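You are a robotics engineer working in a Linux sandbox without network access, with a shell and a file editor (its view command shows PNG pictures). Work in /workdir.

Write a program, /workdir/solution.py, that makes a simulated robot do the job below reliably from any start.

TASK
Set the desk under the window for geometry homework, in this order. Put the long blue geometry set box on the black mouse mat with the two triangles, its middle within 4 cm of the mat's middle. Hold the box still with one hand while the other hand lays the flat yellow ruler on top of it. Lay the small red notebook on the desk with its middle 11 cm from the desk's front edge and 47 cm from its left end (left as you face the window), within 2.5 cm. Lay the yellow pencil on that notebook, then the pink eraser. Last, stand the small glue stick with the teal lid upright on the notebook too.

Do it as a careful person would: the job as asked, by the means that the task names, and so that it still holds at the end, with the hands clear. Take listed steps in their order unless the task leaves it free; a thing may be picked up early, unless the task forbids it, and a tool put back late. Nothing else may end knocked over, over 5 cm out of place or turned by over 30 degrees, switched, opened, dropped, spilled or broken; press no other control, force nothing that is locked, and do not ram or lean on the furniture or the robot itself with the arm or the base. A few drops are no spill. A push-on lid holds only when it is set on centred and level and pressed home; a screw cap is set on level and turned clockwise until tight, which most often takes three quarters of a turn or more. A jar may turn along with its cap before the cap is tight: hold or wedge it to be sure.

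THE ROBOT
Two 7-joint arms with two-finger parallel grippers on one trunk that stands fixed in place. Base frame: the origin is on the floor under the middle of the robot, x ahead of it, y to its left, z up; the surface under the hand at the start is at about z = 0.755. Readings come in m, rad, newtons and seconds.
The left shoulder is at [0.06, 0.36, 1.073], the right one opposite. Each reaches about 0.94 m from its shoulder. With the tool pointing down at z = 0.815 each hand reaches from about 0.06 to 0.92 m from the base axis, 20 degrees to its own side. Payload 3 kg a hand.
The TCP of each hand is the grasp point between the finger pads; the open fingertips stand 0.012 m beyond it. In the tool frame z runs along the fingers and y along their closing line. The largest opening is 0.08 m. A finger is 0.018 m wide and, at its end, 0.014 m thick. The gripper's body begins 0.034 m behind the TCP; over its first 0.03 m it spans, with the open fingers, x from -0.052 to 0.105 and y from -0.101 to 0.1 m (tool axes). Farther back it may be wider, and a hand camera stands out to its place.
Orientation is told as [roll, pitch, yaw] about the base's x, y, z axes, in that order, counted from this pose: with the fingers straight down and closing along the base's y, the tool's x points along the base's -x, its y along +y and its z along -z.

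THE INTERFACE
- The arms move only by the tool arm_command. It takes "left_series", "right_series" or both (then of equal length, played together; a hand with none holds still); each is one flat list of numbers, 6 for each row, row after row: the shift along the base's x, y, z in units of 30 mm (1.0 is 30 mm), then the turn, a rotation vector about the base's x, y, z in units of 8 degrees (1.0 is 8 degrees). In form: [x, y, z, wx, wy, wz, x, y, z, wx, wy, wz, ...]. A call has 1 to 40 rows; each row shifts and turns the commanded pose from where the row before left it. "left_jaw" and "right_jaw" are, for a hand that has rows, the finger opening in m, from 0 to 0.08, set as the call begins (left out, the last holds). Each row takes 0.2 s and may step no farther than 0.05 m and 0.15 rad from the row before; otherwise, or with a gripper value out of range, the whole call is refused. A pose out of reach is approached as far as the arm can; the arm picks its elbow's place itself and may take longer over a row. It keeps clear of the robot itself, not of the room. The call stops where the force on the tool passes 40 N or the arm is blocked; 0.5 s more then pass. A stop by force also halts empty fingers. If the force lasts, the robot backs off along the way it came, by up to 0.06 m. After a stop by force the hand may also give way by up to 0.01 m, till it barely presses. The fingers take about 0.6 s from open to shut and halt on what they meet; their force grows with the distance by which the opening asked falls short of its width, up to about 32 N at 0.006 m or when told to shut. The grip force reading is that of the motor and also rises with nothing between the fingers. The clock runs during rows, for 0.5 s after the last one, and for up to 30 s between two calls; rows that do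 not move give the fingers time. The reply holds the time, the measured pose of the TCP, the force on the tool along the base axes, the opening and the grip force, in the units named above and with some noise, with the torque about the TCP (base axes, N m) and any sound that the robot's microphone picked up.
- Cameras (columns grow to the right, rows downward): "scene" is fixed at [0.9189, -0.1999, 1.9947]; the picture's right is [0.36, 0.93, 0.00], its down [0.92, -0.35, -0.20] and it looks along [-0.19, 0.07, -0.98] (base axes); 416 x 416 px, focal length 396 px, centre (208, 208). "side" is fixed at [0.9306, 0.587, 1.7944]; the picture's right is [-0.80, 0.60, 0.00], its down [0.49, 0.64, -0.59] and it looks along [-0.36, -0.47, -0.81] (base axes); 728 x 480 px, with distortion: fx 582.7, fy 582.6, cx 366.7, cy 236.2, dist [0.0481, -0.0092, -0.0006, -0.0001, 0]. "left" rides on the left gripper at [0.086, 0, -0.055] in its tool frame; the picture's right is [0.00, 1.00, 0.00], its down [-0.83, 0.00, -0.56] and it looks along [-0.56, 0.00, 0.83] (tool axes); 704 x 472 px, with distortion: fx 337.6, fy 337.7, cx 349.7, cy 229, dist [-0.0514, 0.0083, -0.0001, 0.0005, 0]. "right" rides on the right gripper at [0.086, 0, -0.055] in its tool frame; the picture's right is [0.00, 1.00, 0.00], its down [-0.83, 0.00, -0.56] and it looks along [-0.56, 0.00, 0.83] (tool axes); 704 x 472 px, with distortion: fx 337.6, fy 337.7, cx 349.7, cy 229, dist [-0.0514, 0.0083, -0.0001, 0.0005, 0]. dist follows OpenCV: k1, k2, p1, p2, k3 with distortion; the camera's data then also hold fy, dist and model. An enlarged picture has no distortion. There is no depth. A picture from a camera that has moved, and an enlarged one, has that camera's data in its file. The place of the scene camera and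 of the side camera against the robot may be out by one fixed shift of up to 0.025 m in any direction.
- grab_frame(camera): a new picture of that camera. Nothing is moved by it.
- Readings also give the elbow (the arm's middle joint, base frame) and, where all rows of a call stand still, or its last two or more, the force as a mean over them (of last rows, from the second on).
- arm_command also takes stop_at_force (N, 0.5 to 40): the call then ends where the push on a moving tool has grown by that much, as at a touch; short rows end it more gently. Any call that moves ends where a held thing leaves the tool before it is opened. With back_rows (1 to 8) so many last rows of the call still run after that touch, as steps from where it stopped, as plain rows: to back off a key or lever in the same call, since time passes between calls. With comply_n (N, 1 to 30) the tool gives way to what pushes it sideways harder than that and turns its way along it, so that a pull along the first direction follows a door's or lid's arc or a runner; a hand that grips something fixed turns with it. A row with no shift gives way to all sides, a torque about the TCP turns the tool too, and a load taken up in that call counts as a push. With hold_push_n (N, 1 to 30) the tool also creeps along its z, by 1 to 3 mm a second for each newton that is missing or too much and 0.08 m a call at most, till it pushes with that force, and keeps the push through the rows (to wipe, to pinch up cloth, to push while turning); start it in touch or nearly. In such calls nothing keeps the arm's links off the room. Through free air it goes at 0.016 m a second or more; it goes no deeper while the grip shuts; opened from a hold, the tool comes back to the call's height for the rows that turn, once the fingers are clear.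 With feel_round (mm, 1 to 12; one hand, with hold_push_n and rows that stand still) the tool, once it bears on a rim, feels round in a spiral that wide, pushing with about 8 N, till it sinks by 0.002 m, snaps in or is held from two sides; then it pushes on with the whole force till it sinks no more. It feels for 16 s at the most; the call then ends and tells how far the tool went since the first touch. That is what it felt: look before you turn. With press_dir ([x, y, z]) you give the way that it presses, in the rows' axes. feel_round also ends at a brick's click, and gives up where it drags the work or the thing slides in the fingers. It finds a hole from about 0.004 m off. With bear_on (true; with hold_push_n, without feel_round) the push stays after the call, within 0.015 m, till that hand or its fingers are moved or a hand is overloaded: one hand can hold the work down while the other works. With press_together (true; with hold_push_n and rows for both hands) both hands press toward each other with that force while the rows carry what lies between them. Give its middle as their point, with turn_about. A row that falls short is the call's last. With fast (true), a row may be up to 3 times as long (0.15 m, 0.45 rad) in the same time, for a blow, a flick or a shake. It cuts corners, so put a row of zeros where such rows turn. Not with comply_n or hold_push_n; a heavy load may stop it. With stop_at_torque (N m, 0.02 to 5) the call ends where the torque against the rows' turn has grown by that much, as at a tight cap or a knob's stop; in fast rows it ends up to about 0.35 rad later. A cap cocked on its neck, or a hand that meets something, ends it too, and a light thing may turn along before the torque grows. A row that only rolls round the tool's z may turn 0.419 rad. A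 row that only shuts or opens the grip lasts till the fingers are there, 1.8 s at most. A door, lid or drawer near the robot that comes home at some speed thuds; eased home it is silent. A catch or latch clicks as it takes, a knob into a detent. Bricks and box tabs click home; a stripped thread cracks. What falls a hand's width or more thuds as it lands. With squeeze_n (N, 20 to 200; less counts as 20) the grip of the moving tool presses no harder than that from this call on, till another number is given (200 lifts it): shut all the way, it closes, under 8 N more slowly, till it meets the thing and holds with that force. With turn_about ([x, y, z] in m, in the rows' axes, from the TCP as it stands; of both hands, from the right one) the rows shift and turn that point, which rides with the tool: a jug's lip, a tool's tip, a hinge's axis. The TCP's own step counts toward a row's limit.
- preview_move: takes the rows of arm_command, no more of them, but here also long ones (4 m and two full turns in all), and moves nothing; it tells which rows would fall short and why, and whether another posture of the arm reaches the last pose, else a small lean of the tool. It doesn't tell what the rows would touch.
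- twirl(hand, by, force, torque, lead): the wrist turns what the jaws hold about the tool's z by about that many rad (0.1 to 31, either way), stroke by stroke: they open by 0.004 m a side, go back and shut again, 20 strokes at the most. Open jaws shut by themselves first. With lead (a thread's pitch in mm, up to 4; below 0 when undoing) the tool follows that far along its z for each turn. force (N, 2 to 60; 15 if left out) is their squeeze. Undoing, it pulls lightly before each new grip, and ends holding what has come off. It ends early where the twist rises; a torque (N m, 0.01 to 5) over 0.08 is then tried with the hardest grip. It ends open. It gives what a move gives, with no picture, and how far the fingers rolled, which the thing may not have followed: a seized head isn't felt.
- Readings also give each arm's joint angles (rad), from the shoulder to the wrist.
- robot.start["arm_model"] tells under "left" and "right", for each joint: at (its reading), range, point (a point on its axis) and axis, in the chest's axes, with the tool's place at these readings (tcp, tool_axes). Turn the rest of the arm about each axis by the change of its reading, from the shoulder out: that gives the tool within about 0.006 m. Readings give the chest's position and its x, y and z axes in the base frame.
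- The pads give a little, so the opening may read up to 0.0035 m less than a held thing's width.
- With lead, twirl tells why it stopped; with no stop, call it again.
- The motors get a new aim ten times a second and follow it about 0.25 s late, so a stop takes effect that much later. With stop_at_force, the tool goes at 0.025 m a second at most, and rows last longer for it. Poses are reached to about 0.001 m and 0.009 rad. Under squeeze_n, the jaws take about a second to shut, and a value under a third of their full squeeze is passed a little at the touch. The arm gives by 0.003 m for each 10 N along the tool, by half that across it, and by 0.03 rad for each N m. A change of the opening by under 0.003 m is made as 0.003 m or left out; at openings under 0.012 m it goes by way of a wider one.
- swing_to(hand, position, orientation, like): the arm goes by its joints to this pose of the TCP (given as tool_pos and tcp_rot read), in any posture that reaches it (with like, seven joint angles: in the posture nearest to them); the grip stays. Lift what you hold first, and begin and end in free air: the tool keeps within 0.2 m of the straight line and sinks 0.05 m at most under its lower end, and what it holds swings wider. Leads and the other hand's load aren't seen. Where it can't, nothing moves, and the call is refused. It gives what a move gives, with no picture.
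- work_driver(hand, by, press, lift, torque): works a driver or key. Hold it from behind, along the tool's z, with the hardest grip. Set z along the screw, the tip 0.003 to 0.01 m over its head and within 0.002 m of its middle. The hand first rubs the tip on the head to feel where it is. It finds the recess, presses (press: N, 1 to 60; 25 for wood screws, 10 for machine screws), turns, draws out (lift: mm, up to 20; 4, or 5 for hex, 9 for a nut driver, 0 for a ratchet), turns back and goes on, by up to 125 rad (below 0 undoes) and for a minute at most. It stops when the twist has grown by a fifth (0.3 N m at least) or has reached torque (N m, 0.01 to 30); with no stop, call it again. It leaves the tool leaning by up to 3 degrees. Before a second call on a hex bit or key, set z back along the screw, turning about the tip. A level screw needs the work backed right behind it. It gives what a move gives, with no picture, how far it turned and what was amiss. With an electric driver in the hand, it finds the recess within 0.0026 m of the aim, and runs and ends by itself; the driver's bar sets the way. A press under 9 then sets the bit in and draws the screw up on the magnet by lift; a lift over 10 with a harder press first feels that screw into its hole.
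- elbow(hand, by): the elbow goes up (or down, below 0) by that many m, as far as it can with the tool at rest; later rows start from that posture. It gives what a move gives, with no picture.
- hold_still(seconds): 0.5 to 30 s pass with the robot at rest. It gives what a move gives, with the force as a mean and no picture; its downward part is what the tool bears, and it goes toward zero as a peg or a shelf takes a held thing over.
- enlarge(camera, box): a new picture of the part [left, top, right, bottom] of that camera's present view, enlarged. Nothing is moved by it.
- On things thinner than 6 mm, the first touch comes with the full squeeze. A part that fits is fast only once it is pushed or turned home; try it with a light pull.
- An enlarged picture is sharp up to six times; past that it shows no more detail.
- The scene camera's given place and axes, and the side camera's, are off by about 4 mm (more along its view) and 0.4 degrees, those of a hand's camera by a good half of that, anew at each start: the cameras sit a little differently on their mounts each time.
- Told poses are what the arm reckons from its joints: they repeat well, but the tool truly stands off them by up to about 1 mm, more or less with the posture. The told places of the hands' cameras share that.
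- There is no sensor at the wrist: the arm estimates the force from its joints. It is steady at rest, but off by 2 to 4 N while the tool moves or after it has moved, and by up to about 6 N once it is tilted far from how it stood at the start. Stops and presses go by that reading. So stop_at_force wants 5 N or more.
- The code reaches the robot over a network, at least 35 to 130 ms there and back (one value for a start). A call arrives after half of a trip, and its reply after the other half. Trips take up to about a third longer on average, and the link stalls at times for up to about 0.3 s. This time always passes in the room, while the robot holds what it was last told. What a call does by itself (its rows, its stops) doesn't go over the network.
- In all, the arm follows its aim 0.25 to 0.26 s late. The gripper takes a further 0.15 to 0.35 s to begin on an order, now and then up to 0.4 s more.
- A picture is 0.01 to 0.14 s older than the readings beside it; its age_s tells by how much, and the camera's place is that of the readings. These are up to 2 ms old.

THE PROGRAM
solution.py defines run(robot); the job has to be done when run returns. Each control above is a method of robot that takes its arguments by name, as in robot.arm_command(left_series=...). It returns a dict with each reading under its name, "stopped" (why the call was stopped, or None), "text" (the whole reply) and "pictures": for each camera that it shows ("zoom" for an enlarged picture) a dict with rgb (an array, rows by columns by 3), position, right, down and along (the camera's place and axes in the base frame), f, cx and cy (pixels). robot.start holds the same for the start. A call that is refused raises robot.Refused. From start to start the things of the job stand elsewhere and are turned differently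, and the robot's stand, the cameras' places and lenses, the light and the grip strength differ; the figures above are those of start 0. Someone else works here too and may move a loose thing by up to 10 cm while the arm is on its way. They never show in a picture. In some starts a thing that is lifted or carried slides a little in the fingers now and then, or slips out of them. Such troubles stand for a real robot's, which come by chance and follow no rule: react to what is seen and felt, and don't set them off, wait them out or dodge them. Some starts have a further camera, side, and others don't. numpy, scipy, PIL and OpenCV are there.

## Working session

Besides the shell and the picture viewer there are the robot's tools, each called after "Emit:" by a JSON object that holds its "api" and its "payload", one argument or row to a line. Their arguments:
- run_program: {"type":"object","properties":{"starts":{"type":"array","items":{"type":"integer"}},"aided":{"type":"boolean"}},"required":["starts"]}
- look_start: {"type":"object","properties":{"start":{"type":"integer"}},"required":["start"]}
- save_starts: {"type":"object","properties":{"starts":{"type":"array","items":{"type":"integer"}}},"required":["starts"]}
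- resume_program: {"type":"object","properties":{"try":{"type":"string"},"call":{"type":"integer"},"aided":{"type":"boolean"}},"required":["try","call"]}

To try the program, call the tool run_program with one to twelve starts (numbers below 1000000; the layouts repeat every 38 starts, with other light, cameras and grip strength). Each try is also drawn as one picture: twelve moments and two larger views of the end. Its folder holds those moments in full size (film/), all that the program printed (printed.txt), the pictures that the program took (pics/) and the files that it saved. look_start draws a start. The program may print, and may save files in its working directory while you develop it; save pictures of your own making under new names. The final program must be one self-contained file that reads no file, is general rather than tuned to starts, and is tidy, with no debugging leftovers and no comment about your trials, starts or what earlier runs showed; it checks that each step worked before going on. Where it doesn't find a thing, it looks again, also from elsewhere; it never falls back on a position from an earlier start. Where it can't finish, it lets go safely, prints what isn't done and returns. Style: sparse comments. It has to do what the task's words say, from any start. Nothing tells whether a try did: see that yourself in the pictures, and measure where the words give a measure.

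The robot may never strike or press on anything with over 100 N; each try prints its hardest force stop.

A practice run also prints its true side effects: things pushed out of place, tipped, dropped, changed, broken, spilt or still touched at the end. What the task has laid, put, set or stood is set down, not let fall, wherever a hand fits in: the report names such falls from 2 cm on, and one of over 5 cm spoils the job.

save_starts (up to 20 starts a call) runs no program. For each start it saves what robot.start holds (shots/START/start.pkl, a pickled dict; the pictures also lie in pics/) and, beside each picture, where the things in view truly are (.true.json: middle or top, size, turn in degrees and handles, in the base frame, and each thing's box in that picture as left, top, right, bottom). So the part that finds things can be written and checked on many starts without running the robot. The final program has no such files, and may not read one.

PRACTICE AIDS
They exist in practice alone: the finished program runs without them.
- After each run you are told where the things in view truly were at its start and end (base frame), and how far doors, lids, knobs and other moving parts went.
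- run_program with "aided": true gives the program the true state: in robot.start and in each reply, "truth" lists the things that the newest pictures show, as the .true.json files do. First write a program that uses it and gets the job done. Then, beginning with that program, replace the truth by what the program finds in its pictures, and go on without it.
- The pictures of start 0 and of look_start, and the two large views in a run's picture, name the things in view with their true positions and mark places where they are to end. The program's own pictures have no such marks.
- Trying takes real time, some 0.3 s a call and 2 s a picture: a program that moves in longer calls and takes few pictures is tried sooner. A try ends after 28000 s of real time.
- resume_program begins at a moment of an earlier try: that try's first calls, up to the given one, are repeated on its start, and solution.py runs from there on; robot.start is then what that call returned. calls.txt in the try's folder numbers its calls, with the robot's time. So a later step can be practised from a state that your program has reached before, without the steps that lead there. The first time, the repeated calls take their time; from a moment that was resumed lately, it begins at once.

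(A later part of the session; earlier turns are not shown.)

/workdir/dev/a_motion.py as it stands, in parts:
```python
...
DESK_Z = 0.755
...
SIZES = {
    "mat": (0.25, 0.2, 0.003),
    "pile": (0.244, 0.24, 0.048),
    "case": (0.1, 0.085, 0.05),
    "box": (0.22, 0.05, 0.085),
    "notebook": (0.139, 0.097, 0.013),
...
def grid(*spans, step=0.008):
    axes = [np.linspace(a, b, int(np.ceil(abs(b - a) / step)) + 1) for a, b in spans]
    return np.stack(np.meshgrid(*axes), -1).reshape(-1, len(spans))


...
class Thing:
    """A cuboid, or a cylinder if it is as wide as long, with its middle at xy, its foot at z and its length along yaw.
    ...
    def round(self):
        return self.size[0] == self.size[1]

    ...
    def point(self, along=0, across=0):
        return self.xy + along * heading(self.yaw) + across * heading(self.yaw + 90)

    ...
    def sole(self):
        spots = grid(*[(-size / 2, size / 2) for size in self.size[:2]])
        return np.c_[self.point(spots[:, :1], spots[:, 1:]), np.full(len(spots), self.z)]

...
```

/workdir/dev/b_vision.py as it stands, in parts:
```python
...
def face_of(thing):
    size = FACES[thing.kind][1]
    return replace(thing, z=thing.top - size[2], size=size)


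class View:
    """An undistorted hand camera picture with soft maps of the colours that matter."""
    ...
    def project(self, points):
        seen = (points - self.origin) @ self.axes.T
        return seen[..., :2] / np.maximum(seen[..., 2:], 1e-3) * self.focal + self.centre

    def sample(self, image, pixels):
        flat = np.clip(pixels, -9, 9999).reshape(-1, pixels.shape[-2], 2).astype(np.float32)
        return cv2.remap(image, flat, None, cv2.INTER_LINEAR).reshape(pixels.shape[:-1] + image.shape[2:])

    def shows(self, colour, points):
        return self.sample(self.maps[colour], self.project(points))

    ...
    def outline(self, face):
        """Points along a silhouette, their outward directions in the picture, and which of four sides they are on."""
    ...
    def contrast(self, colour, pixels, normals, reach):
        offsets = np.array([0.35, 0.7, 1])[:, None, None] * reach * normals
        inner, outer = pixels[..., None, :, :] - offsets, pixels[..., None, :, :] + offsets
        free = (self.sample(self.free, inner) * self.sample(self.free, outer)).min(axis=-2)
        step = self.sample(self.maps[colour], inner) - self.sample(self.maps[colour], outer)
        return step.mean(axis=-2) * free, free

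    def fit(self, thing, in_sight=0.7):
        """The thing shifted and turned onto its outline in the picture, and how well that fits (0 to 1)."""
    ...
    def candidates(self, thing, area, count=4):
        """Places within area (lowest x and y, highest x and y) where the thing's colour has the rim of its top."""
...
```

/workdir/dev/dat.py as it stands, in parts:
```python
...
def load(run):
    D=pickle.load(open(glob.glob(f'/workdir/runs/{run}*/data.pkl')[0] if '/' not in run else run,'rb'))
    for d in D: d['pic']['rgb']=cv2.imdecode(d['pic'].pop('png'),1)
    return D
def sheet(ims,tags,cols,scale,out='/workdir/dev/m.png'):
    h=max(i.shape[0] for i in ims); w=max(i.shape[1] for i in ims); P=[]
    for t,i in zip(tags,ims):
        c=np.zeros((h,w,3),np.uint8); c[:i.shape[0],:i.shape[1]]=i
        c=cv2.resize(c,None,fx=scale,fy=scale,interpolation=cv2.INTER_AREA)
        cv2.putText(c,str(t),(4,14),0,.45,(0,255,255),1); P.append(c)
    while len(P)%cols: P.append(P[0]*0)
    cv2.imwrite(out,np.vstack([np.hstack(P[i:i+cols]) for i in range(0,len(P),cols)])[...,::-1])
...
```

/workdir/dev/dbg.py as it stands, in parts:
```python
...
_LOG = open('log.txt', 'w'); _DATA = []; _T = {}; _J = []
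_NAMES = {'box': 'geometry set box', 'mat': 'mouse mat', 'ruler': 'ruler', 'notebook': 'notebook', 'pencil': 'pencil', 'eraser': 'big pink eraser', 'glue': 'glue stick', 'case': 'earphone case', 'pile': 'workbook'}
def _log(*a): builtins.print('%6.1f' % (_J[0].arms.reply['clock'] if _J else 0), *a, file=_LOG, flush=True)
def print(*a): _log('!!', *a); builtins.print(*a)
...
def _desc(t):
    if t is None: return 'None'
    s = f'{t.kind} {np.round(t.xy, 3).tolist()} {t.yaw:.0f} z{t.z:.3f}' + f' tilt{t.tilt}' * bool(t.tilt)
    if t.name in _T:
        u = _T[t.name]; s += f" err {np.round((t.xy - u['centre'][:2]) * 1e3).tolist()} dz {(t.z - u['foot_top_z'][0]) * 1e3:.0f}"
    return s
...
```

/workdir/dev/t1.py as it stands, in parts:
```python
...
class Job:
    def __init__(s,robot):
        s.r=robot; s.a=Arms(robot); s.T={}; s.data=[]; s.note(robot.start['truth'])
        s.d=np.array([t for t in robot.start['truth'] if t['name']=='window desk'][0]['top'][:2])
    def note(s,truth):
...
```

```bash
cd /workdir/dev; sed -n 1,72p ../runs/017_start24/log.txt | grep -v "travel" | cut -c1-190; echo; sed -n 1,62p ../runs/017_start27/log.txt | grep -v "travel" | cut -c1-190
```

```text
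   5.2 pic 0 s0 left
   7.2 pic 1 s0 left
   9.7 pic 2 s0 left
  12.4 pic 3 s0 left
  12.4 corner [0.485 0.585]
  13.8 pic 4 s1 left
  13.8      spot pile [0.649, 0.411] 97 z0.755 err [0.0, -2.0] dz -38 q 0.51 x1.44
  13.8      spot case [0.715, 0.415] 4 z0.803 err [-5.0, -0.0] dz 0 q 0.45 x1.79
  13.8      spot notebook [0.611, 0.417] 91 z0.803 err [1.0, -1.0] dz 0 q 0.90 x1.87
  13.8      spot ruler [0.582, 0.109] 47 z0.755 err [1.0, -2.0] dz 0 q 0.91 x1.57
  13.8      spot pencil [0.822, 0.036] 79 z0.755 err [239.0, 285.0] dz 0 q 0.48 x0.86
  13.8      spot eraser [0.926, 0.311] -10 z0.755 err [173.0, 712.0] dz 0 q 0.35 x0.69
  13.8      spot glue [0.711, 0.178] -39 z0.755 err [1.0, -2.0] dz 0 q 0.91 x1.51
  19.0 pic 5 s1 left
  19.0      spot mat [0.773, -0.022] 90 z0.755 err [3.0, -2.0] dz 0 q 0.75 x1.98
  19.0      spot case [0.664, -0.312] 89 z0.755 err [-56.0, -727.0] dz -48 q 0.32 x1.28
  19.0      spot notebook [0.612, 0.42] 91 z0.803 err [2.0, 2.0] dz 0 q 0.33 x0.68
  19.0      spot ruler [0.583, 0.11] 47 z0.755 err [2.0, -1.0] dz 0 q 0.91 x1.58
  19.0      spot pencil [0.585, -0.244] 75 z0.755 err [2.0, 5.0] dz 0 q 0.67 x1.19
  19.0      spot eraser [0.898, -0.034] 92 z0.755 err [145.0, 367.0] dz 0 q 0.47 x0.95
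  19.0      spot glue [0.712, 0.179] 19 z0.755 err [2.0, -1.0] dz 0 q 0.90 x1.50
  27.4 pic 6 s1 right
  27.4      spot case [0.661, -0.329] 90 z0.755 err [-59.0, -744.0] dz -48 q 0.29 x1.17
  27.4      spot box [0.649, -0.261] 90 z0.755 err [-1.0, -1.0] dz 0 q 0.95 x2.26
  27.4      spot pencil [0.584, -0.241] 75 z0.755 err [1.0, 8.0] dz 0 q 0.84 x1.50
  27.4      spot eraser [0.823, -0.348] 84 z0.755 err [70.0, 53.0] dz 0 q 0.33 x0.66
  27.4 == step box 0
  30.9 pic 7 look_box right
  30.9      spot box [0.649, -0.261] 90 z0.755 err [-1.0, -1.0] dz 0 q 0.93 x2.22
  30.9 grip None
  33.5 pic 8 look_box right
  33.5      spot eraser [0.895, -0.07] 92 z0.755 err [142.0, 331.0] dz 0 q 0.43 x0.85
  36.3 pic 9 look_box right
  36.3      spot eraser [0.911, 0.131] 82 z0.755 err [158.0, 532.0] dz 0 q 0.39 x0.79
  39.4 pic 10 s1 right
  39.4      spot eraser [0.749, -0.402] 8 z0.755 err [-4.0, -1.0] dz 0 q 0.34 x0.67
  42.0 pic 11 s1 right
  42.0      spot eraser [0.751, -0.402] 6 z0.755 err [-2.0, -1.0] dz 0 q 0.71 x1.41
  45.0 pic 12 look_box right
  45.0      spot eraser [0.75, -0.403] 6 z0.755 err [-3.0, -2.0] dz 0 q 0.58 x1.15
  45.0 !! set_aside eraser
  45.0 grip (186, 0, 0, 0.044, 0.021)
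  53.6 pic 13 near_box right
  53.6      near eraser [0.757, -0.399] 187 z0.755 err [4.0, 2.0] dz 0 q 0.74 shift [-7.  -3.3]
  53.6 pic 14 near_box right
  53.6      near eraser [0.757, -0.399] 187 z0.755 err [4.0, 2.0] dz 0 q 0.73 shift [0. 0.]
  58.0    pick/touch_down right [0.7501, -0.3982, 0.7676] [-0.0, -0.0, 186.0] F [0.6, -0.3, 0.5] w 0.0441 0.0  DRIFT [0.0004, 0.0012, -0.0029, -0.1146, -0.1146, -0.2672]
  61.0    clasp/jaws right [0.7502, -0.3982, 0.7678] [-0.0, 0.0, 186.0] F [0.3, -0.3, -0.4] w 0.0238 20.5 
  65.5    carry/move_loaded right [0.5359, -0.0336, 0.8759] [0.0, 0.0, 90.0] F [-0.6, -2.5, 0.1] w 0.0238 20.1 
  74.9    set_down/touch_down right [0.5356, -0.0336, 0.7677] [0.0, 0.0, 90.0] F [-1.1, 1.1, 1.0] w 0.0238 19.8  DRIFT [0.0006, 0.0014, 0.0022, 0.0, 0.1146, 0.1263]
  77.3    release/jaws right [0.5357, -0.0336, 0.7673] [0.0, 0.0, 90.0] F [1.1, 1.0, 0.0] w 0.0399 0.1 
  78.5    set_down/release right [0.5356, -0.0339, 0.8221] [0.0, 0.0, 90.0] F [0.9, -1.6, -0.2] w 0.0399 0.1 
  78.5 == step box 1
  82.7    truth eraser [0.753, -0.401, 0.764] -> [0.536, -0.036, 0.764] yaw 90.0 tilt 0
  82.7 pic 15 look_box right

   4.9 pic 0 s0 left
   7.7 pic 1 s0 left
   7.7 corner [0.435 0.537]
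   9.2 pic 2 s1 left
   9.2      spot pile [0.6, 0.361] 6 z0.755 err [1.0, -2.0] dz -38 q 0.35 x0.99
   9.2      spot case [0.664, 0.367] 2 z0.803 err [-6.0, 2.0] dz 0 q 0.54 x2.16
   9.2      spot notebook [0.561, 0.37] 91 z0.803 err [1.0, 2.0] dz 0 q 0.87 x1.81
   9.2      spot ruler [0.604, 0.366] 96 z0.816 err [85.0, 643.0] dz 61 q 0.50 x0.86
   9.2      spot pencil [0.77, -0.013] 79 z0.755 err [200.0, 107.0] dz 0 q 0.40 x0.72
   9.2      spot eraser [0.875, 0.263] -10 z0.755 err [131.0, 729.0] dz 0 q 0.34 x0.69
   9.2      spot glue [0.659, 0.132] 13 z0.755 err [-1.0, 2.0] dz 0 q 0.99 x1.65
  14.2 pic 3 s1 left
  14.2      spot mat [0.721, -0.07] 90 z0.755 err [1.0, -0.0] dz 0 q 0.85 x2.23
  14.2      spot case [0.623, -0.287] 108 z0.755 err [-47.0, -652.0] dz -48 q 0.30 x1.18
  14.2      spot box [0.634, -0.355] 109 z0.755 err [0.0, -0.0] dz 0 q 0.40 x0.95
  14.2      spot notebook [0.561, 0.37] 91 z0.803 err [1.0, 2.0] dz 0 q 0.33 x0.68
  14.2      spot ruler [0.519, -0.275] 78 z0.755 err [-0.0, 2.0] dz 0 q 0.92 x1.59
  14.2      spot pencil [0.57, -0.11] 90 z0.755 err [0.0, 10.0] dz 0 q 0.84 x1.50
  14.2      spot eraser [0.846, -0.082] 91 z0.755 err [102.0, 384.0] dz 0 q 0.46 x0.92
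  14.2      spot glue [0.66, 0.13] -40 z0.755 err [0.0, 0.0] dz 0 q 0.99 x1.65
  22.2 pic 4 s1 right
  22.2      spot mat [0.721, -0.069] 90 z0.755 err [1.0, 1.0] dz 0 q 0.82 x2.16
  22.2      spot case [0.61, -0.283] 109 z0.755 err [-60.0, -648.0] dz -48 q 0.28 x1.13
  22.2      spot box [0.633, -0.356] 109 z0.755 err [-1.0, -1.0] dz 0 q 1.00 x2.37
  22.2      spot ruler [0.517, -0.277] 78 z0.755 err [-2.0, 0.0] dz 0 q 0.97 x1.67
  22.2      spot pencil [0.569, -0.111] 90 z0.755 err [-1.0, 9.0] dz 0 q 0.64 x1.14
  22.2      spot eraser [0.727, -0.404] 109 z0.755 err [-17.0, 62.0] dz 0 q 0.37 x0.74
  22.2 == step box 0
  25.5 pic 5 look_box right
  25.5      spot box [0.633, -0.356] 109 z0.755 err [-1.0, -1.0] dz 0 q 0.95 x2.27
  25.5 grip None
  28.4 pic 6 look_box right
  31.1 pic 7 look_box right
  31.1      spot eraser [0.881, -0.214] 90 z0.755 err [137.0, 252.0] dz 0 q 0.32 x0.63
  34.2 pic 8 s1 right
  34.2      spot eraser [0.728, -0.403] 110 z0.755 err [-16.0, 63.0] dz 0 q 0.36 x0.73
  37.0 pic 9 s1 right
  37.0      spot eraser [0.741, -0.467] 100 z0.755 err [-3.0, -1.0] dz 0 q 0.79 x1.59
  40.0 pic 10 look_box right
  40.0      spot eraser [0.742, -0.467] 99 z0.755 err [-2.0, -1.0] dz 0 q 0.83 x1.66
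  40.0      spot box [0.652, -0.412] 109 z0.755 err [18.0, -57.0] dz 0 q 0.28 x0.67
  40.0 !! set_aside eraser
  40.0 grip None
  40.0 grip None
  40.0 grip (-85, 0, 0, 0.056, 0.024)
  40.0 grip (109, 0, 0, 0.08, 0.173)
  44.9 pic 11 near_box right
  44.9      near box [0.636, -0.356] 109 z0.755 err [2.0, -1.0] dz 0 q 1.00 shift [-0.9 -2.5]
```

```bash
cd /workdir/dev; cat dat.py; python dat.py 017_start24 2 1 5 8 6 12
```

```text
import pickle,cv2,numpy as np,glob,sys
def load(run):
    D=pickle.load(open(glob.glob(f'/workdir/runs/{run}*/data.pkl')[0] if '/' not in run else run,'rb'))
    for d in D: d['pic']['rgb']=cv2.imdecode(d['pic'].pop('png'),1)
    return D
def sheet(ims,tags,cols,scale,out='/workdir/dev/m.png'):
    h=max(i.shape[0] for i in ims); w=max(i.shape[1] for i in ims); P=[]
    for t,i in zip(tags,ims):
        c=np.zeros((h,w,3),np.uint8); c[:i.shape[0],:i.shape[1]]=i
        c=cv2.resize(c,None,fx=scale,fy=scale,interpolation=cv2.INTER_AREA)
        cv2.putText(c,str(t),(4,14),0,.45,(0,255,255),1); P.append(c)
    while len(P)%cols: P.append(P[0]*0)
    cv2.imwrite(out,np.vstack([np.hstack(P[i:i+cols]) for i in range(0,len(P),cols)])[...,::-1])
if __name__=='__main__':
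    D=load(sys.argv[1]); tags=sys.argv[4:]
    S=[(i,d) for i,d in enumerate(D) if not tags or any(d['tag'].startswith(t) or t==str(i) for t in tags)]
    sheet([d['pic']['rgb'] for i,d in S],[f"{i} {d['tag']}" for i,d in S],int(sys.argv[2]),float(sys.argv[3]))
```

View /workdir/dev/m.png

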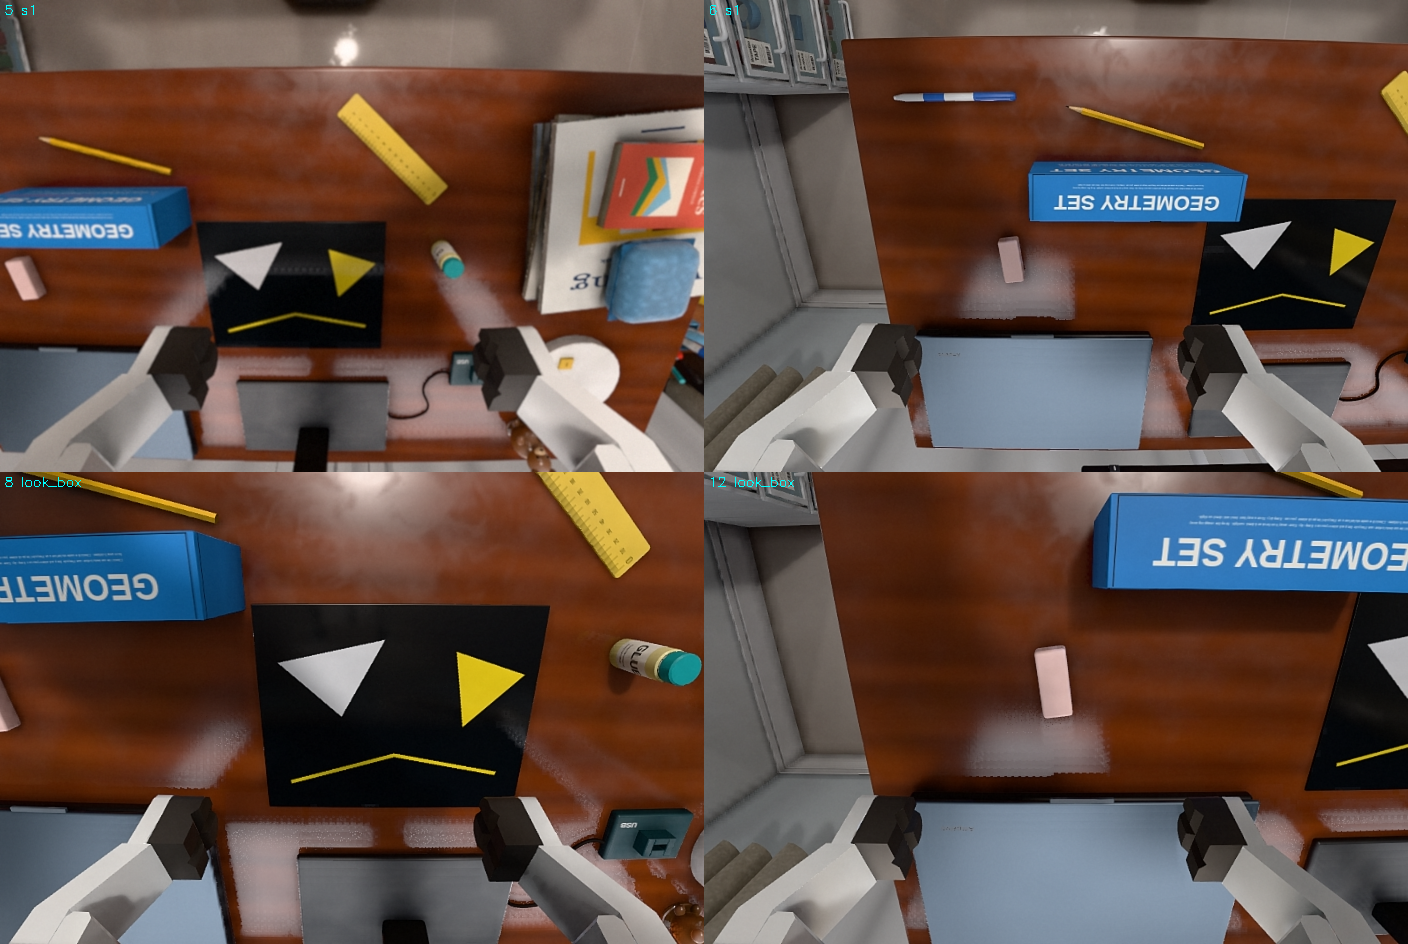

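```bash
cd /workdir/dev; cat ev.py; ls ../runs | wc -l; ls ../runs/*/data.pkl | wc -l; nproc; ls ../shots 2>/dev/null | wc -l
```

```text
import sys,time
exec(open('a_motion.py').read()+open('b_vision.py').read())
import ds
from itertools import chain
def draw(v,fits):
    im=(v.rgb*255*(.6+.4*v.free[...,None])).astype(np.uint8).copy()
    for t,c in fits: cv2.polylines(im,[cv2.convexHull(v.project(face_of(t).corners()).clip(-3000,3000).astype(np.int32))],True,c,1)
    return im
if __name__=='__main__':
  np.set_printoptions(suppress=True,precision=2,linewidth=200)
  pat=sys.argv[1]
  for name in sys.argv[2:]:
    R={}; bad=[]; t0=time.time(); rng=np.random.default_rng(0); cnt=0
    for d in chain(ds.shots() if pat=='*' else [],ds.runs(pat)):
        T=d['T']
        if name not in T or T[name].tilt or not T[name].seen or d['w']<.02 or d['tag'].startswith(('held','hold','scoop','tilt','open','lower','s0')): continue
        t=Thing(name,T[name].xy,T[name].yaw,T[name].z,SIZES[name])
        near=d['tag'].startswith('near')
        if near and name not in d['tag']: continue
        v=View(d['pic'],d['w']); vis=v.sample(v.free,v.project(v.outline(face_of(t))[0])).mean()
        if vis<(.3 if near else .85): continue
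        k=T['desk']; area=(k[0]-.33,k[0]+.12,k[1]-.6,k[1]+.27)
        if t.z>.76 or name in('pile',): area=(t.xy[0]-.12,t.xy[0]+.12,t.xy[1]-.12,t.xy[1]+.12)
        if near: F=[v.fit(replace(t,xy=t.xy+rng.uniform(-.003,.003,2),yaw=t.yaw+rng.uniform(-2,2)),.3)]
        else: F=[v.fit(c) for c in v.candidates(t,np.reshape(area,(2,2)).T)]
        F.sort(key=lambda f:-f[1]); cnt+=1
        if not F: F=[(replace(t,xy=t.xy+1),0)]
        f,q=F[0]; e=t.local(f.xy); ey=wrap(f.yaw-t.yaw,90 if name in('pile','case') else 180)*(name!='glue')
        fq=max([x[1] for x in F if np.linalg.norm(x[0].xy-t.xy)>.03],default=0)
        kind='near' if near else 'look' if d['tag'].startswith('look_'+name) else 'other'
        R.setdefault(kind,[]).append((e[0]*1e3,e[1]*1e3,ey,q,fq))
        if abs(e[0])>.014 or abs(e[1])>.008 or abs(ey)>5 or q<FACES[name][2] or fq>FACES[name][2]:
            m=np.dstack([v.maps[FACES[name][0]]*255]*3).astype(np.uint8)
            bad.append((np.vstack([draw(v,[(x[0],(255,0,255)) for x in F[1:] if x[1]>FACES[name][2]]+[(f,(0,255,0))]),m]),f"{d['run'][-7:]} {d['tag']} q{q:.2f} f{fq:.2f} e{np.linalg.norm(e)*1e3:.0f}"))
    print(name,cnt,'bad',len(bad),'sec %.2f'%((time.time()-t0)/max(cnt,1)))
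    for k,r in R.items():
        r=np.array(r); print('  ',k,len(r),'err50/90/max',*np.percentile(np.abs(r[:,:3]),[50,90,100],axis=0).T.round(1),'q',np.percentile(r[:,3],[0,10,50]),'false',np.percentile(r[:,4],[50,90,100]))
    if bad: bad=bad[::max(1,len(bad)//5)][:5]; ds.sheet([b[0] for b in bad],[b[1] for b in bad],5,.45,f'bad_{name}.png')
52
47
2
40
```

```bash
cd /workdir/dev; cat > er.py <<'EOF'
import sys,glob,pickle
exec(open('a_motion.py').read()+open('b_vision.py').read())
from multiprocessing import Pool
def one(path):
    D=pickle.load(open(path,'rb')); out=[]; er=None; desk=None; seen={}
    for d in D:
        for t in d.get('truth') or []:
            if t['name']=='window desk': desk=t.get('top') or t['centre']
            if t['name']=='big pink eraser' and er is None: er=t
    if desk is None or er is None: return out
    for i,d in enumerate(D):
        tr=[t for t in d.get('truth') or [] if t['name']=='big pink eraser']
        if tr: er=tr[0]
        if not (d['tag'].startswith(('s1','look_eraser','look_box'))) or d['w']<.07: continue
        p=dict(d['pic']); p['rgb']=cv2.imdecode(p.pop('png'),1); v=View(p,d['w'])
        hue,sat,value=cv2.split(cv2.cvtColor(v.rgb,cv2.COLOR_RGB2HSV)); wood=(np.abs(hue-20)<9)&(sat>.5)&(value>.1); wv=np.median(value[wood]); wg=np.median(v.rgb[...,1][wood])
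        t=Thing('eraser',np.array(er['centre'][:2]),er['yaw'],er['foot_top_z'][0],SIZES['eraser'])
        def rec(kind,f,q):
            pts=replace(f,size=(.045,.015,.018),z=f.top).sole(); c=v.sample(v.rgb,v.project(pts)); 
            px=v.project(np.r_[f.xy,f.top]).astype(int); crop=np.pad((v.rgb*255).astype(np.uint8),((60,60),(60,60),(0,0)))[px[1]:px[1]+120,px[0]:px[0]+120]
            out.append(dict(kind=kind,run=path.split('/')[-2],i=i,tag=d['tag'],q=q,c=np.median(c,0),sd=c.std(0),wv=wv,wg=wg,xy=f.xy-np.array(desk[:2])+[.305,-.585],crop=crop,thing=f))
        vis=v.sample(v.free,v.project(v.outline(face_of(t))[0])).mean()
        if tr and vis>.9 and not er['tilt']>5: rec('true',*v.fit(t))
        area=np.array(desk[:2])+[-.305,.585]+np.array([(-.02,-1.17),(.45,0)])
        for c in v.candidates(replace(t,z=DESK_Z),area):
            f,q=v.fit(c)
            if np.linalg.norm(f.xy-t.xy)>.04 and q>.3: rec('false',f,q)
    return out
if __name__=='__main__':
    P=[p for p in sorted(glob.glob('/workdir/runs/*/data.pkl')) if int(p.split('/')[-2][:3])>=9]
    with Pool(2) as pool: R=sum(pool.map(one,P),[])
    pickle.dump(R,open('er.pkl','wb'))
    np.set_printoptions(suppress=True,precision=2,linewidth=200)
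    for k in('true','false'):
      for tg in ('s1','look'):
        r=[x for x in R if x['kind']==k and x['tag'].startswith(tg)]
        P=[0,2,10,50,90,100]
        print(k,tg,len(r),'q',np.percentile([x['q'] for x in r],P),'r/wv',np.percentile([x['c'][0]/x['wv'] for x in r],P),'g/wv',np.percentile([x['c'][1]/x['wv'] for x in r],P))
EOF
time python er.py
```

```text
true s1 68 q [0.2  0.23 0.33 0.82 0.95 0.97] r/wv [1.31 1.35 1.48 2.18 2.46 2.68] g/wv [1.04 1.06 1.18 1.83 2.1  2.25]
true look 201 q [0.16 0.41 0.72 0.94 0.99 1.  ] r/wv [1.48 1.58 1.87 2.25 2.52 2.65] g/wv [1.2  1.3  1.54 1.85 2.1  2.23]
false s1 201 q [0.3  0.3  0.31 0.35 0.46 0.54] r/wv [0.91 1.06 1.2  1.39 1.69 2.61] g/wv [0.71 0.88 0.97 1.18 1.48 2.33]
false look 318 q [0.3  0.3  0.31 0.34 0.44 0.76] r/wv [0.98 1.06 1.16 1.44 1.76 2.36] g/wv [0.8  0.83 0.93 1.23 1.56 2.26]
real	0m47.301s
user	1m19.109s
sys	0m1.317s
```

```bash
cd /workdir/dev; cat > er2.py <<'EOF'
exec(open('a_motion.py').read()+open('b_vision.py').read())
import pickle,dat
R=pickle.load(open('er.pkl','rb'))
T=sorted([x for x in R if x['kind']=='true'],key=lambda x:x['q'])[:30]; F=sorted([x for x in R if x['kind']=='false'],key=lambda x:-x['q'])[:30]
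dat.sheet([np.ascontiguousarray(x['crop']) for x in T+F],[f"{x['run'][9:]}/{x['i']} {x['q']:.2f} {x['c'][1]/x['wv']:.1f}" for x in T+F],10,1.25)
for x in F: print(x['run'],x['i'],x['tag'],round(x['q'],2),x['xy'].round(3),(x['c']/x['wv']).round(2),(x['sd']/x['wv']).round(2))
EOF
python er2.py
```

```text
012_start8 101 look_box 0.76 [ 0.409 -0.57 ] [1.63 1.41 1.49] [0.08 0.1  0.11]
017_start21 27 look_eraser 0.56 [ 0.352 -0.849] [1.08 0.93 0.89] [0.1  0.12 0.13]
016_start17 6 look_box 0.54 [ 0.411 -0.619] [1.59 1.33 1.41] [0.11 0.13 0.14]
017_start27 9 s1 0.54 [ 0.347 -0.834] [0.99 0.79 0.77] [0.04 0.05 0.05]
017_start26 8 look_box 0.53 [ 0.342 -0.423] [1.26 0.91 0.87] [0.07 0.06 0.06]
011_start6 26 look_eraser 0.53 [ 0.373 -0.412] [1.92 1.72 1.65] [0.1  0.1  0.11]
017_start21 14 look_box 0.53 [ 0.445 -0.732] [1.84 1.58 1.52] [0.07 0.08 0.09]
016_start17 6 look_box 0.52 [ 0.411 -0.534] [1.61 1.4  1.47] [0.1  0.12 0.14]
017_start18 33 look_box 0.52 [ 0.442 -0.732] [1.71 1.45 1.46] [0.05 0.07 0.08]
012_start8 58 look_eraser 0.52 [ 0.413 -0.559] [1.48 1.29 1.37] [0.07 0.09 0.1 ]
016_start16 3 s1 0.52 [ 0.44  -0.272] [1.78 1.61 1.54] [0.18 0.15 0.15]
016_start14 36 look_box 0.51 [ 0.333 -0.424] [1.45 1.19 1.12] [0.08 0.08 0.09]
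016_start8 43 look_box 0.51 [ 0.413 -0.557] [1.47 1.25 1.33] [0.08 0.1  0.11]
017_start21 28 look_eraser 0.5 [ 0.429 -0.759] [1.89 1.62 1.57] [0.11 0.11 0.12]
012_start8 83 look_eraser 0.5 [ 0.412 -0.557] [1.47 1.29 1.36] [0.08 0.1  0.11]
011_start9 3 s1 0.5 [ 0.409 -0.618] [1.37 1.11 1.14] [0.09 0.12 0.13]
011_start6 35 look_eraser 0.5 [ 0.371 -0.413] [1.9  1.72 1.65] [0.09 0.1  0.1 ]
011_start6 5 s1 0.49 [ 0.418 -0.518] [1.55 1.37 1.33] [0.19 0.2  0.2 ]
011_start6 5 s1 0.49 [ 0.416 -0.612] [1.67 1.44 1.38] [0.1  0.12 0.13]
017_start23 3 s1 0.49 [ 0.408 -0.525] [1.41 1.33 1.37] [0.1  0.13 0.14]
012_start8 65 look_box 0.48 [ 0.412 -0.648] [1.46 1.25 1.31] [0.09 0.11 0.12]
012_start8 65 look_box 0.48 [ 0.412 -0.558] [1.47 1.28 1.35] [0.07 0.09 0.1 ]
017_start23 30 look_box 0.48 [ 0.414 -0.554] [1.36 1.17 1.21] [0.08 0.09 0.1 ]
012_start8 71 look_eraser 0.48 [ 0.412 -0.558] [1.47 1.28 1.35] [0.08 0.1  0.11]
017_start27 5 look_box 0.48 [ 0.438 -0.774] [1.21 1.   0.97] [0.07 0.1  0.11]
012_start9 3 s1 0.48 [ 0.41  -0.524] [1.21 1.07 1.12] [0.1  0.12 0.13]
012_start8 71 look_eraser 0.48 [ 0.412 -0.648] [1.46 1.27 1.34] [0.09 0.1  0.11]
015_start12 3 s1 0.48 [ 0.015 -0.518] [1.36 1.06 0.96] [0.15 0.15 0.16]
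012_start9 3 s1 0.48 [ 0.409 -0.619] [1.38 1.11 1.14] [0.09 0.11 0.11]
012_start12 3 s1 0.47 [ 0.015 -0.518] [1.36 1.06 0.96] [0.16 0.16 0.17]
```

View /workdir/dev/m.png

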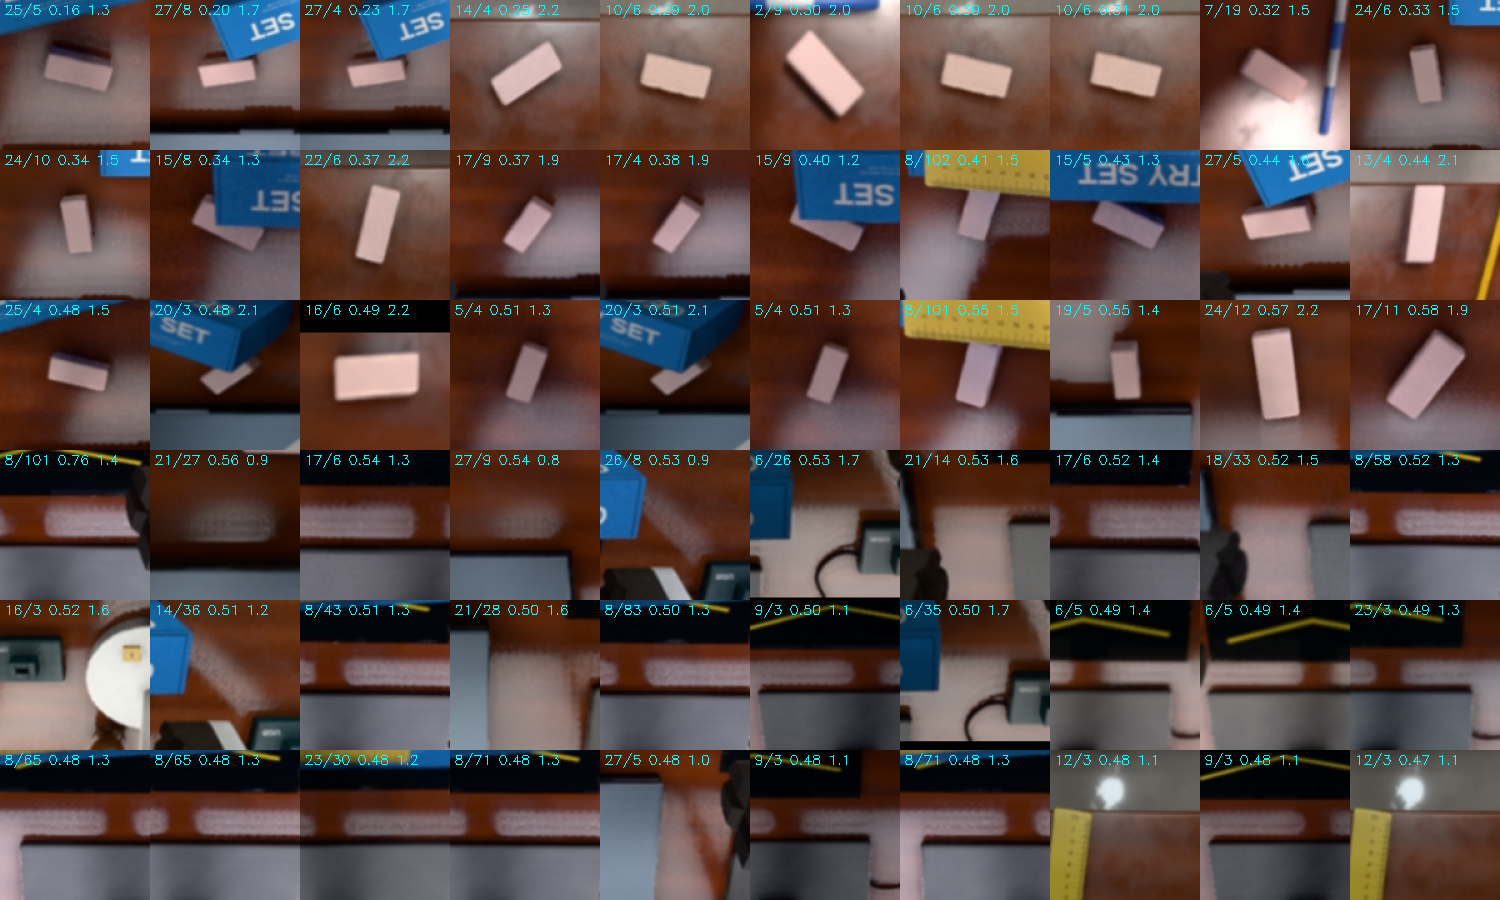

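```bash
cd /workdir/dev; cat > er3.py <<'EOF'
exec(open('a_motion.py').read()+open('b_vision.py').read())
import pickle,itertools
R=pickle.load(open('er.pkl','rb'))
np.set_printoptions(suppress=True,precision=2,linewidth=200)
for run,G in itertools.groupby(R,lambda x:x['run']):
    D=pickle.load(open(f'/workdir/runs/{run}/data.pkl','rb'))
    for i,H in itertools.groupby(G,lambda x:x['i']):
        p=dict(D[i]['pic']); p['rgb']=cv2.imdecode(p.pop('png'),1); v=View(p,D[i]['w'])
        L=np.log(v.rgb[...,1]+.02)
        for x in H:
            f=x['thing']; face=face_of(f); pts,nor,sides=v.outline(face); px=v.project(pts)
            for r in (2,3,4):
                s=v.sample(L,px-r*nor)-v.sample(L,px+r*nor)
                c=np.clip(s/.35,-1,1); bs=np.bincount(sides,c)/np.maximum(np.bincount(sides),1)
                x[f'e{r}']=.7*c.mean()+.3*bs.min()
            top=replace(f,size=(.046,.014,.018),z=f.top); P=np.c_[top.point(*grid((-.023,.023),(-.007,.007),step=.003).T[:,:,None]),np.full(len(grid((-.023,.023),(-.007,.007),step=.003)),f.top)]
            l=v.sample(L,v.project(P)); x['u']=l.std(); x['pink']=v.shows('pink',P).mean()
pickle.dump(R,open('er.pkl','wb'))
P=[0,1,2,5,10,50,90,95,99,100]
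for key in ('q','e2','e3','e4','u','pink'):
    for k in('true','false'): print(key,k,np.percentile([x[key] for x in R if x['kind']==k],P))
import matplotlib; matplotlib.use('agg'); import matplotlib.pyplot as plt
fig,ax=plt.subplots(1,3,figsize=(15,5))
for a,(k1,k2) in zip(ax,(('q','u'),('q','e3'),('e3','u'))):
    for k,c in(('true','g'),('false','r')): a.plot([x[k1] for x in R if x['kind']==k],[x[k2] for x in R if x['kind']==k],c+'.',ms=4); a.set_xlabel(k1); a.set_ylabel(k2)
    if k2=='u': a.set_ylim(0,.25)
plt.tight_layout(); plt.savefig('m.png',dpi=90)
EOF
python er3.py
```

```text
q true [0.16 0.24 0.3  0.38 0.55 0.92 0.99 1.   1.   1.  ]
q false [0.3  0.3  0.3  0.3  0.31 0.34 0.45 0.48 0.53 0.76]
e2 true [0.3  0.4  0.47 0.55 0.63 1.   1.   1.   1.   1.  ]
e2 false [-0.64 -0.46 -0.33 -0.2  -0.09  0.32  0.56  0.6   0.67  0.75]
e3 true [0.34 0.41 0.48 0.57 0.65 1.   1.   1.   1.   1.  ]
e3 false [-0.68 -0.45 -0.37 -0.24 -0.08  0.33  0.59  0.64  0.72  0.82]
e4 true [0.29 0.44 0.47 0.59 0.66 1.   1.   1.   1.   1.  ]
e4 false [-0.67 -0.43 -0.39 -0.26 -0.12  0.33  0.63  0.67  0.78  0.86]
u true [0.01 0.01 0.01 0.01 0.01 0.02 0.08 0.13 0.22 0.32]
u false [0.01 0.01 0.02 0.04 0.05 0.09 0.14 0.19 0.4  0.65]
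pink true [0.68 0.77 0.96 1.   1.   1.   1.   1.   1.   1.  ]
pink false [0.04 0.42 0.57 0.72 0.84 1.   1.   1.   1.   1.  ]Traceback (most recent call last):
  File "/workdir/dev/er3.py", line 22, in <module>
    import matplotlib; matplotlib.use('agg'); import matplotlib.pyplot as plt
    ^^^^^^^^^^^^^^^^^
ModuleNotFoundError: No module named 'matplotlib'
```

View /workdir/dev/m.png

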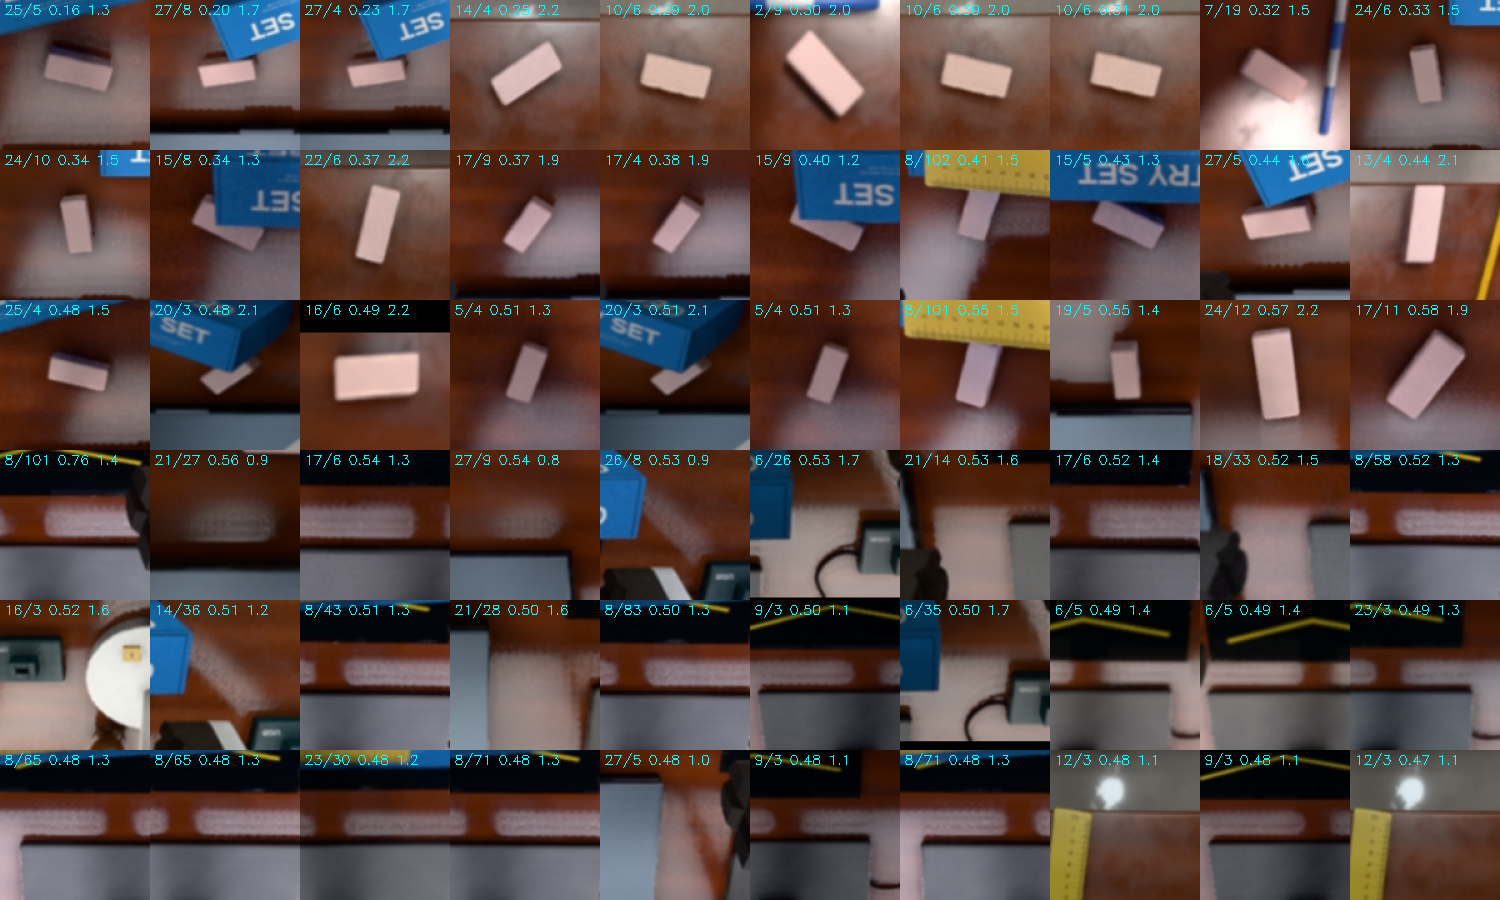

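```bash
cd /workdir/dev; cat > er4.py <<'EOF'
import sys,pickle,itertools
src=open('a_motion.py').read()+open('b_vision.py').read()
src=src.replace('return step.mean(axis=-2) * free, free','return step.clip(-1, 1).mean(axis=-2) * free, free')
exec(src)
from multiprocessing import Pool
np.set_printoptions(suppress=True,precision=2,linewidth=200)
R=pickle.load(open('er.pkl','rb'))
def variants(v):
    hue,sat,value=cv2.split(cv2.cvtColor(v.rgb,cv2.COLOR_RGB2HSV)); red,green,blue=cv2.split(v.rgb)
    wood=(np.abs(hue-20)<9)&(sat>.5)&(value>.1); wv=np.median(value[wood])
    base=v.maps['pink']; L=np.log(green/wv+.02)
    return {'old':base,'g2':base*(1+2*np.maximum(L+.1,0)),'g3':base*(3*np.maximum(L+.35,0)),'g1':base*(1.7*np.maximum(L+.35,0)),'g4':base*(2.5*np.maximum(L+.15,0))}
def one(a):
    run,items=a; D=pickle.load(open(f'/workdir/runs/{run}/data.pkl','rb')); out=[]
    for i,H in itertools.groupby(items,lambda x:x['i']):
        H=list(H)
        if not any((x['kind']=='true' and (x['q']<.85 or i%5==0)) or (x['kind']=='false' and x['q']>.4) for x in H): continue
        p=dict(D[i]['pic']); p['rgb']=cv2.imdecode(p.pop('png'),1); v=View(p,D[i]['w']); L=np.log(v.rgb[...,1]+.02)
        tr=[t for t in D[i].get('truth') or [] if t['name']=='big pink eraser']; xy=np.array(tr[0]['centre'][:2]) if tr else np.array([9,9.])
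        corner=H[0]['thing'].xy-H[0]['xy']; area=corner+np.array([(-.02,-1.17),(.45,0)])
        z=tr[0]['foot_top_z'][0] if tr else DESK_Z
        for k,m in variants(v).items():
            v.maps['pink']=m; F=[]
            for c in v.candidates(Thing('eraser',None,0,z,SIZES['eraser']),area):
                f,q=v.fit(c); S=replace(f,size=(.046,.014,.018),z=f.top).sole(); u=v.sample(L,v.project(S)).std()
                F.append((np.linalg.norm(f.xy-xy),q,u,(f.xy-corner)[0]))
            out.append(dict(run=run,i=i,k=k,F=F,vis=any(x['kind']=='true' for x in H)))
    return out
if __name__=='__main__':
    J=[(run,[{k:v for k,v in x.items() if k!='crop'} for x in G]) for run,G in itertools.groupby(R,lambda x:x['run'])]
    with Pool(2) as pool: O=sum(pool.map(one,J),[])
    pickle.dump(O,open('er4.pkl','wb'))
EOF
time python er4.py; cat > er5.py <<'EOF'
import pickle,numpy as np
np.set_printoptions(suppress=True,precision=2,linewidth=200)
O=pickle.load(open('er4.pkl','rb'))
def ramp(v,a,b): return np.clip((v-a)/(b-a),0,1)
for nm,ev in (('none',lambda u:1),('a',lambda u:.5+.5*ramp(u,.11,.04)),('b',lambda u:.6+.4*ramp(u,.08,.03))):
  for k in ('old','g1','g2','g3','g4'):
    T=[max([q*ev(u) for d,q,u,x in o['F'] if d<.008],default=0) for o in O if o['k']==k and o['vis']]
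    F=[max([q*ev(u) for d,q,u,x in o['F'] if d>.04],default=0) for o in O if o['k']==k]
    G=[max([q*ev(u) for d,q,u,x in o['F'] if d>.04 and x<.39],default=0) for o in O if o['k']==k]
    print(nm,k,len(T),'true',np.percentile(T,[2,5,10,20,50]),'<.5:',(np.array(T)<.5).sum(),'<.6:',(np.array(T)<.6).sum(),'false',np.percentile(F,[50,90,98,100]),'front',np.percentile(G,[90,98,100]))
EOF
python er5.py
```

```text
none old 167 true [0.   0.   0.42 0.63 0.84] <.5: 24 <.6: 31 false [0.38 0.47 0.53 0.76] front [0.42 0.48 0.56]
none g1 167 true [0.38 0.44 0.52 0.67 0.89] <.5: 15 <.6: 21 false [0.31 0.46 0.53 0.73] front [0.39 0.51 0.62]
none g2 167 true [0.5  0.71 0.77 0.85 0.98] <.5: 4 <.6: 7 false [0.43 0.54 0.67 0.91] front [0.5  0.63 0.68]
none g3 167 true [0.46 0.52 0.65 0.86 0.96] <.5: 8 <.6: 15 false [0.42 0.54 0.64 0.95] front [0.49 0.61 0.71]
none g4 167 true [0.36 0.4  0.45 0.59 0.87] <.5: 20 <.6: 35 false [0.32 0.46 0.55 0.6 ] front [0.41 0.54 0.6 ]
a old 167 true [0.   0.   0.35 0.5  0.8 ] <.5: 34 <.6: 45 false [0.27 0.37 0.45 0.57] front [0.35 0.43 0.48]
a g1 167 true [0.19 0.34 0.42 0.64 0.85] <.5: 26 <.6: 30 false [0.25 0.42 0.48 0.56] front [0.35 0.47 0.51]
a g2 167 true [0.25 0.5  0.61 0.76 0.94] <.5: 13 <.6: 16 false [0.3  0.51 0.54 0.69] front [0.42 0.53 0.68]
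a g3 167 true [0.23 0.4  0.5  0.72 0.93] <.5: 20 <.6: 25 false [0.3  0.5  0.56 0.73] front [0.44 0.53 0.59]
a g4 167 true [0.18 0.32 0.39 0.57 0.82] <.5: 30 <.6: 43 false [0.25 0.43 0.48 0.52] front [0.37 0.48 0.52]
b old 167 true [0.   0.   0.35 0.51 0.78] <.5: 30 <.6: 53 false [0.25 0.34 0.42 0.48] front [0.32 0.41 0.45]
b g1 167 true [0.23 0.29 0.46 0.59 0.83] <.5: 23 <.6: 36 false [0.22 0.39 0.47 0.51] front [0.33 0.47 0.51]
b g2 167 true [0.3  0.52 0.6  0.72 0.93] <.5: 7 <.6: 22 false [0.29 0.5  0.53 0.62] front [0.41 0.53 0.62]
b g3 167 true [0.28 0.34 0.58 0.66 0.92] <.5: 14 <.6: 27 false [0.28 0.49 0.55 0.63] front [0.4  0.53 0.59]
b g4 167 true [0.22 0.27 0.39 0.57 0.8 ] <.5: 28 <.6: 49 false [0.24 0.41 0.47 0.52] front [0.34 0.47 0.52]
real	1m37.325s
user	2m49.588s
sys	0m0.777s
```

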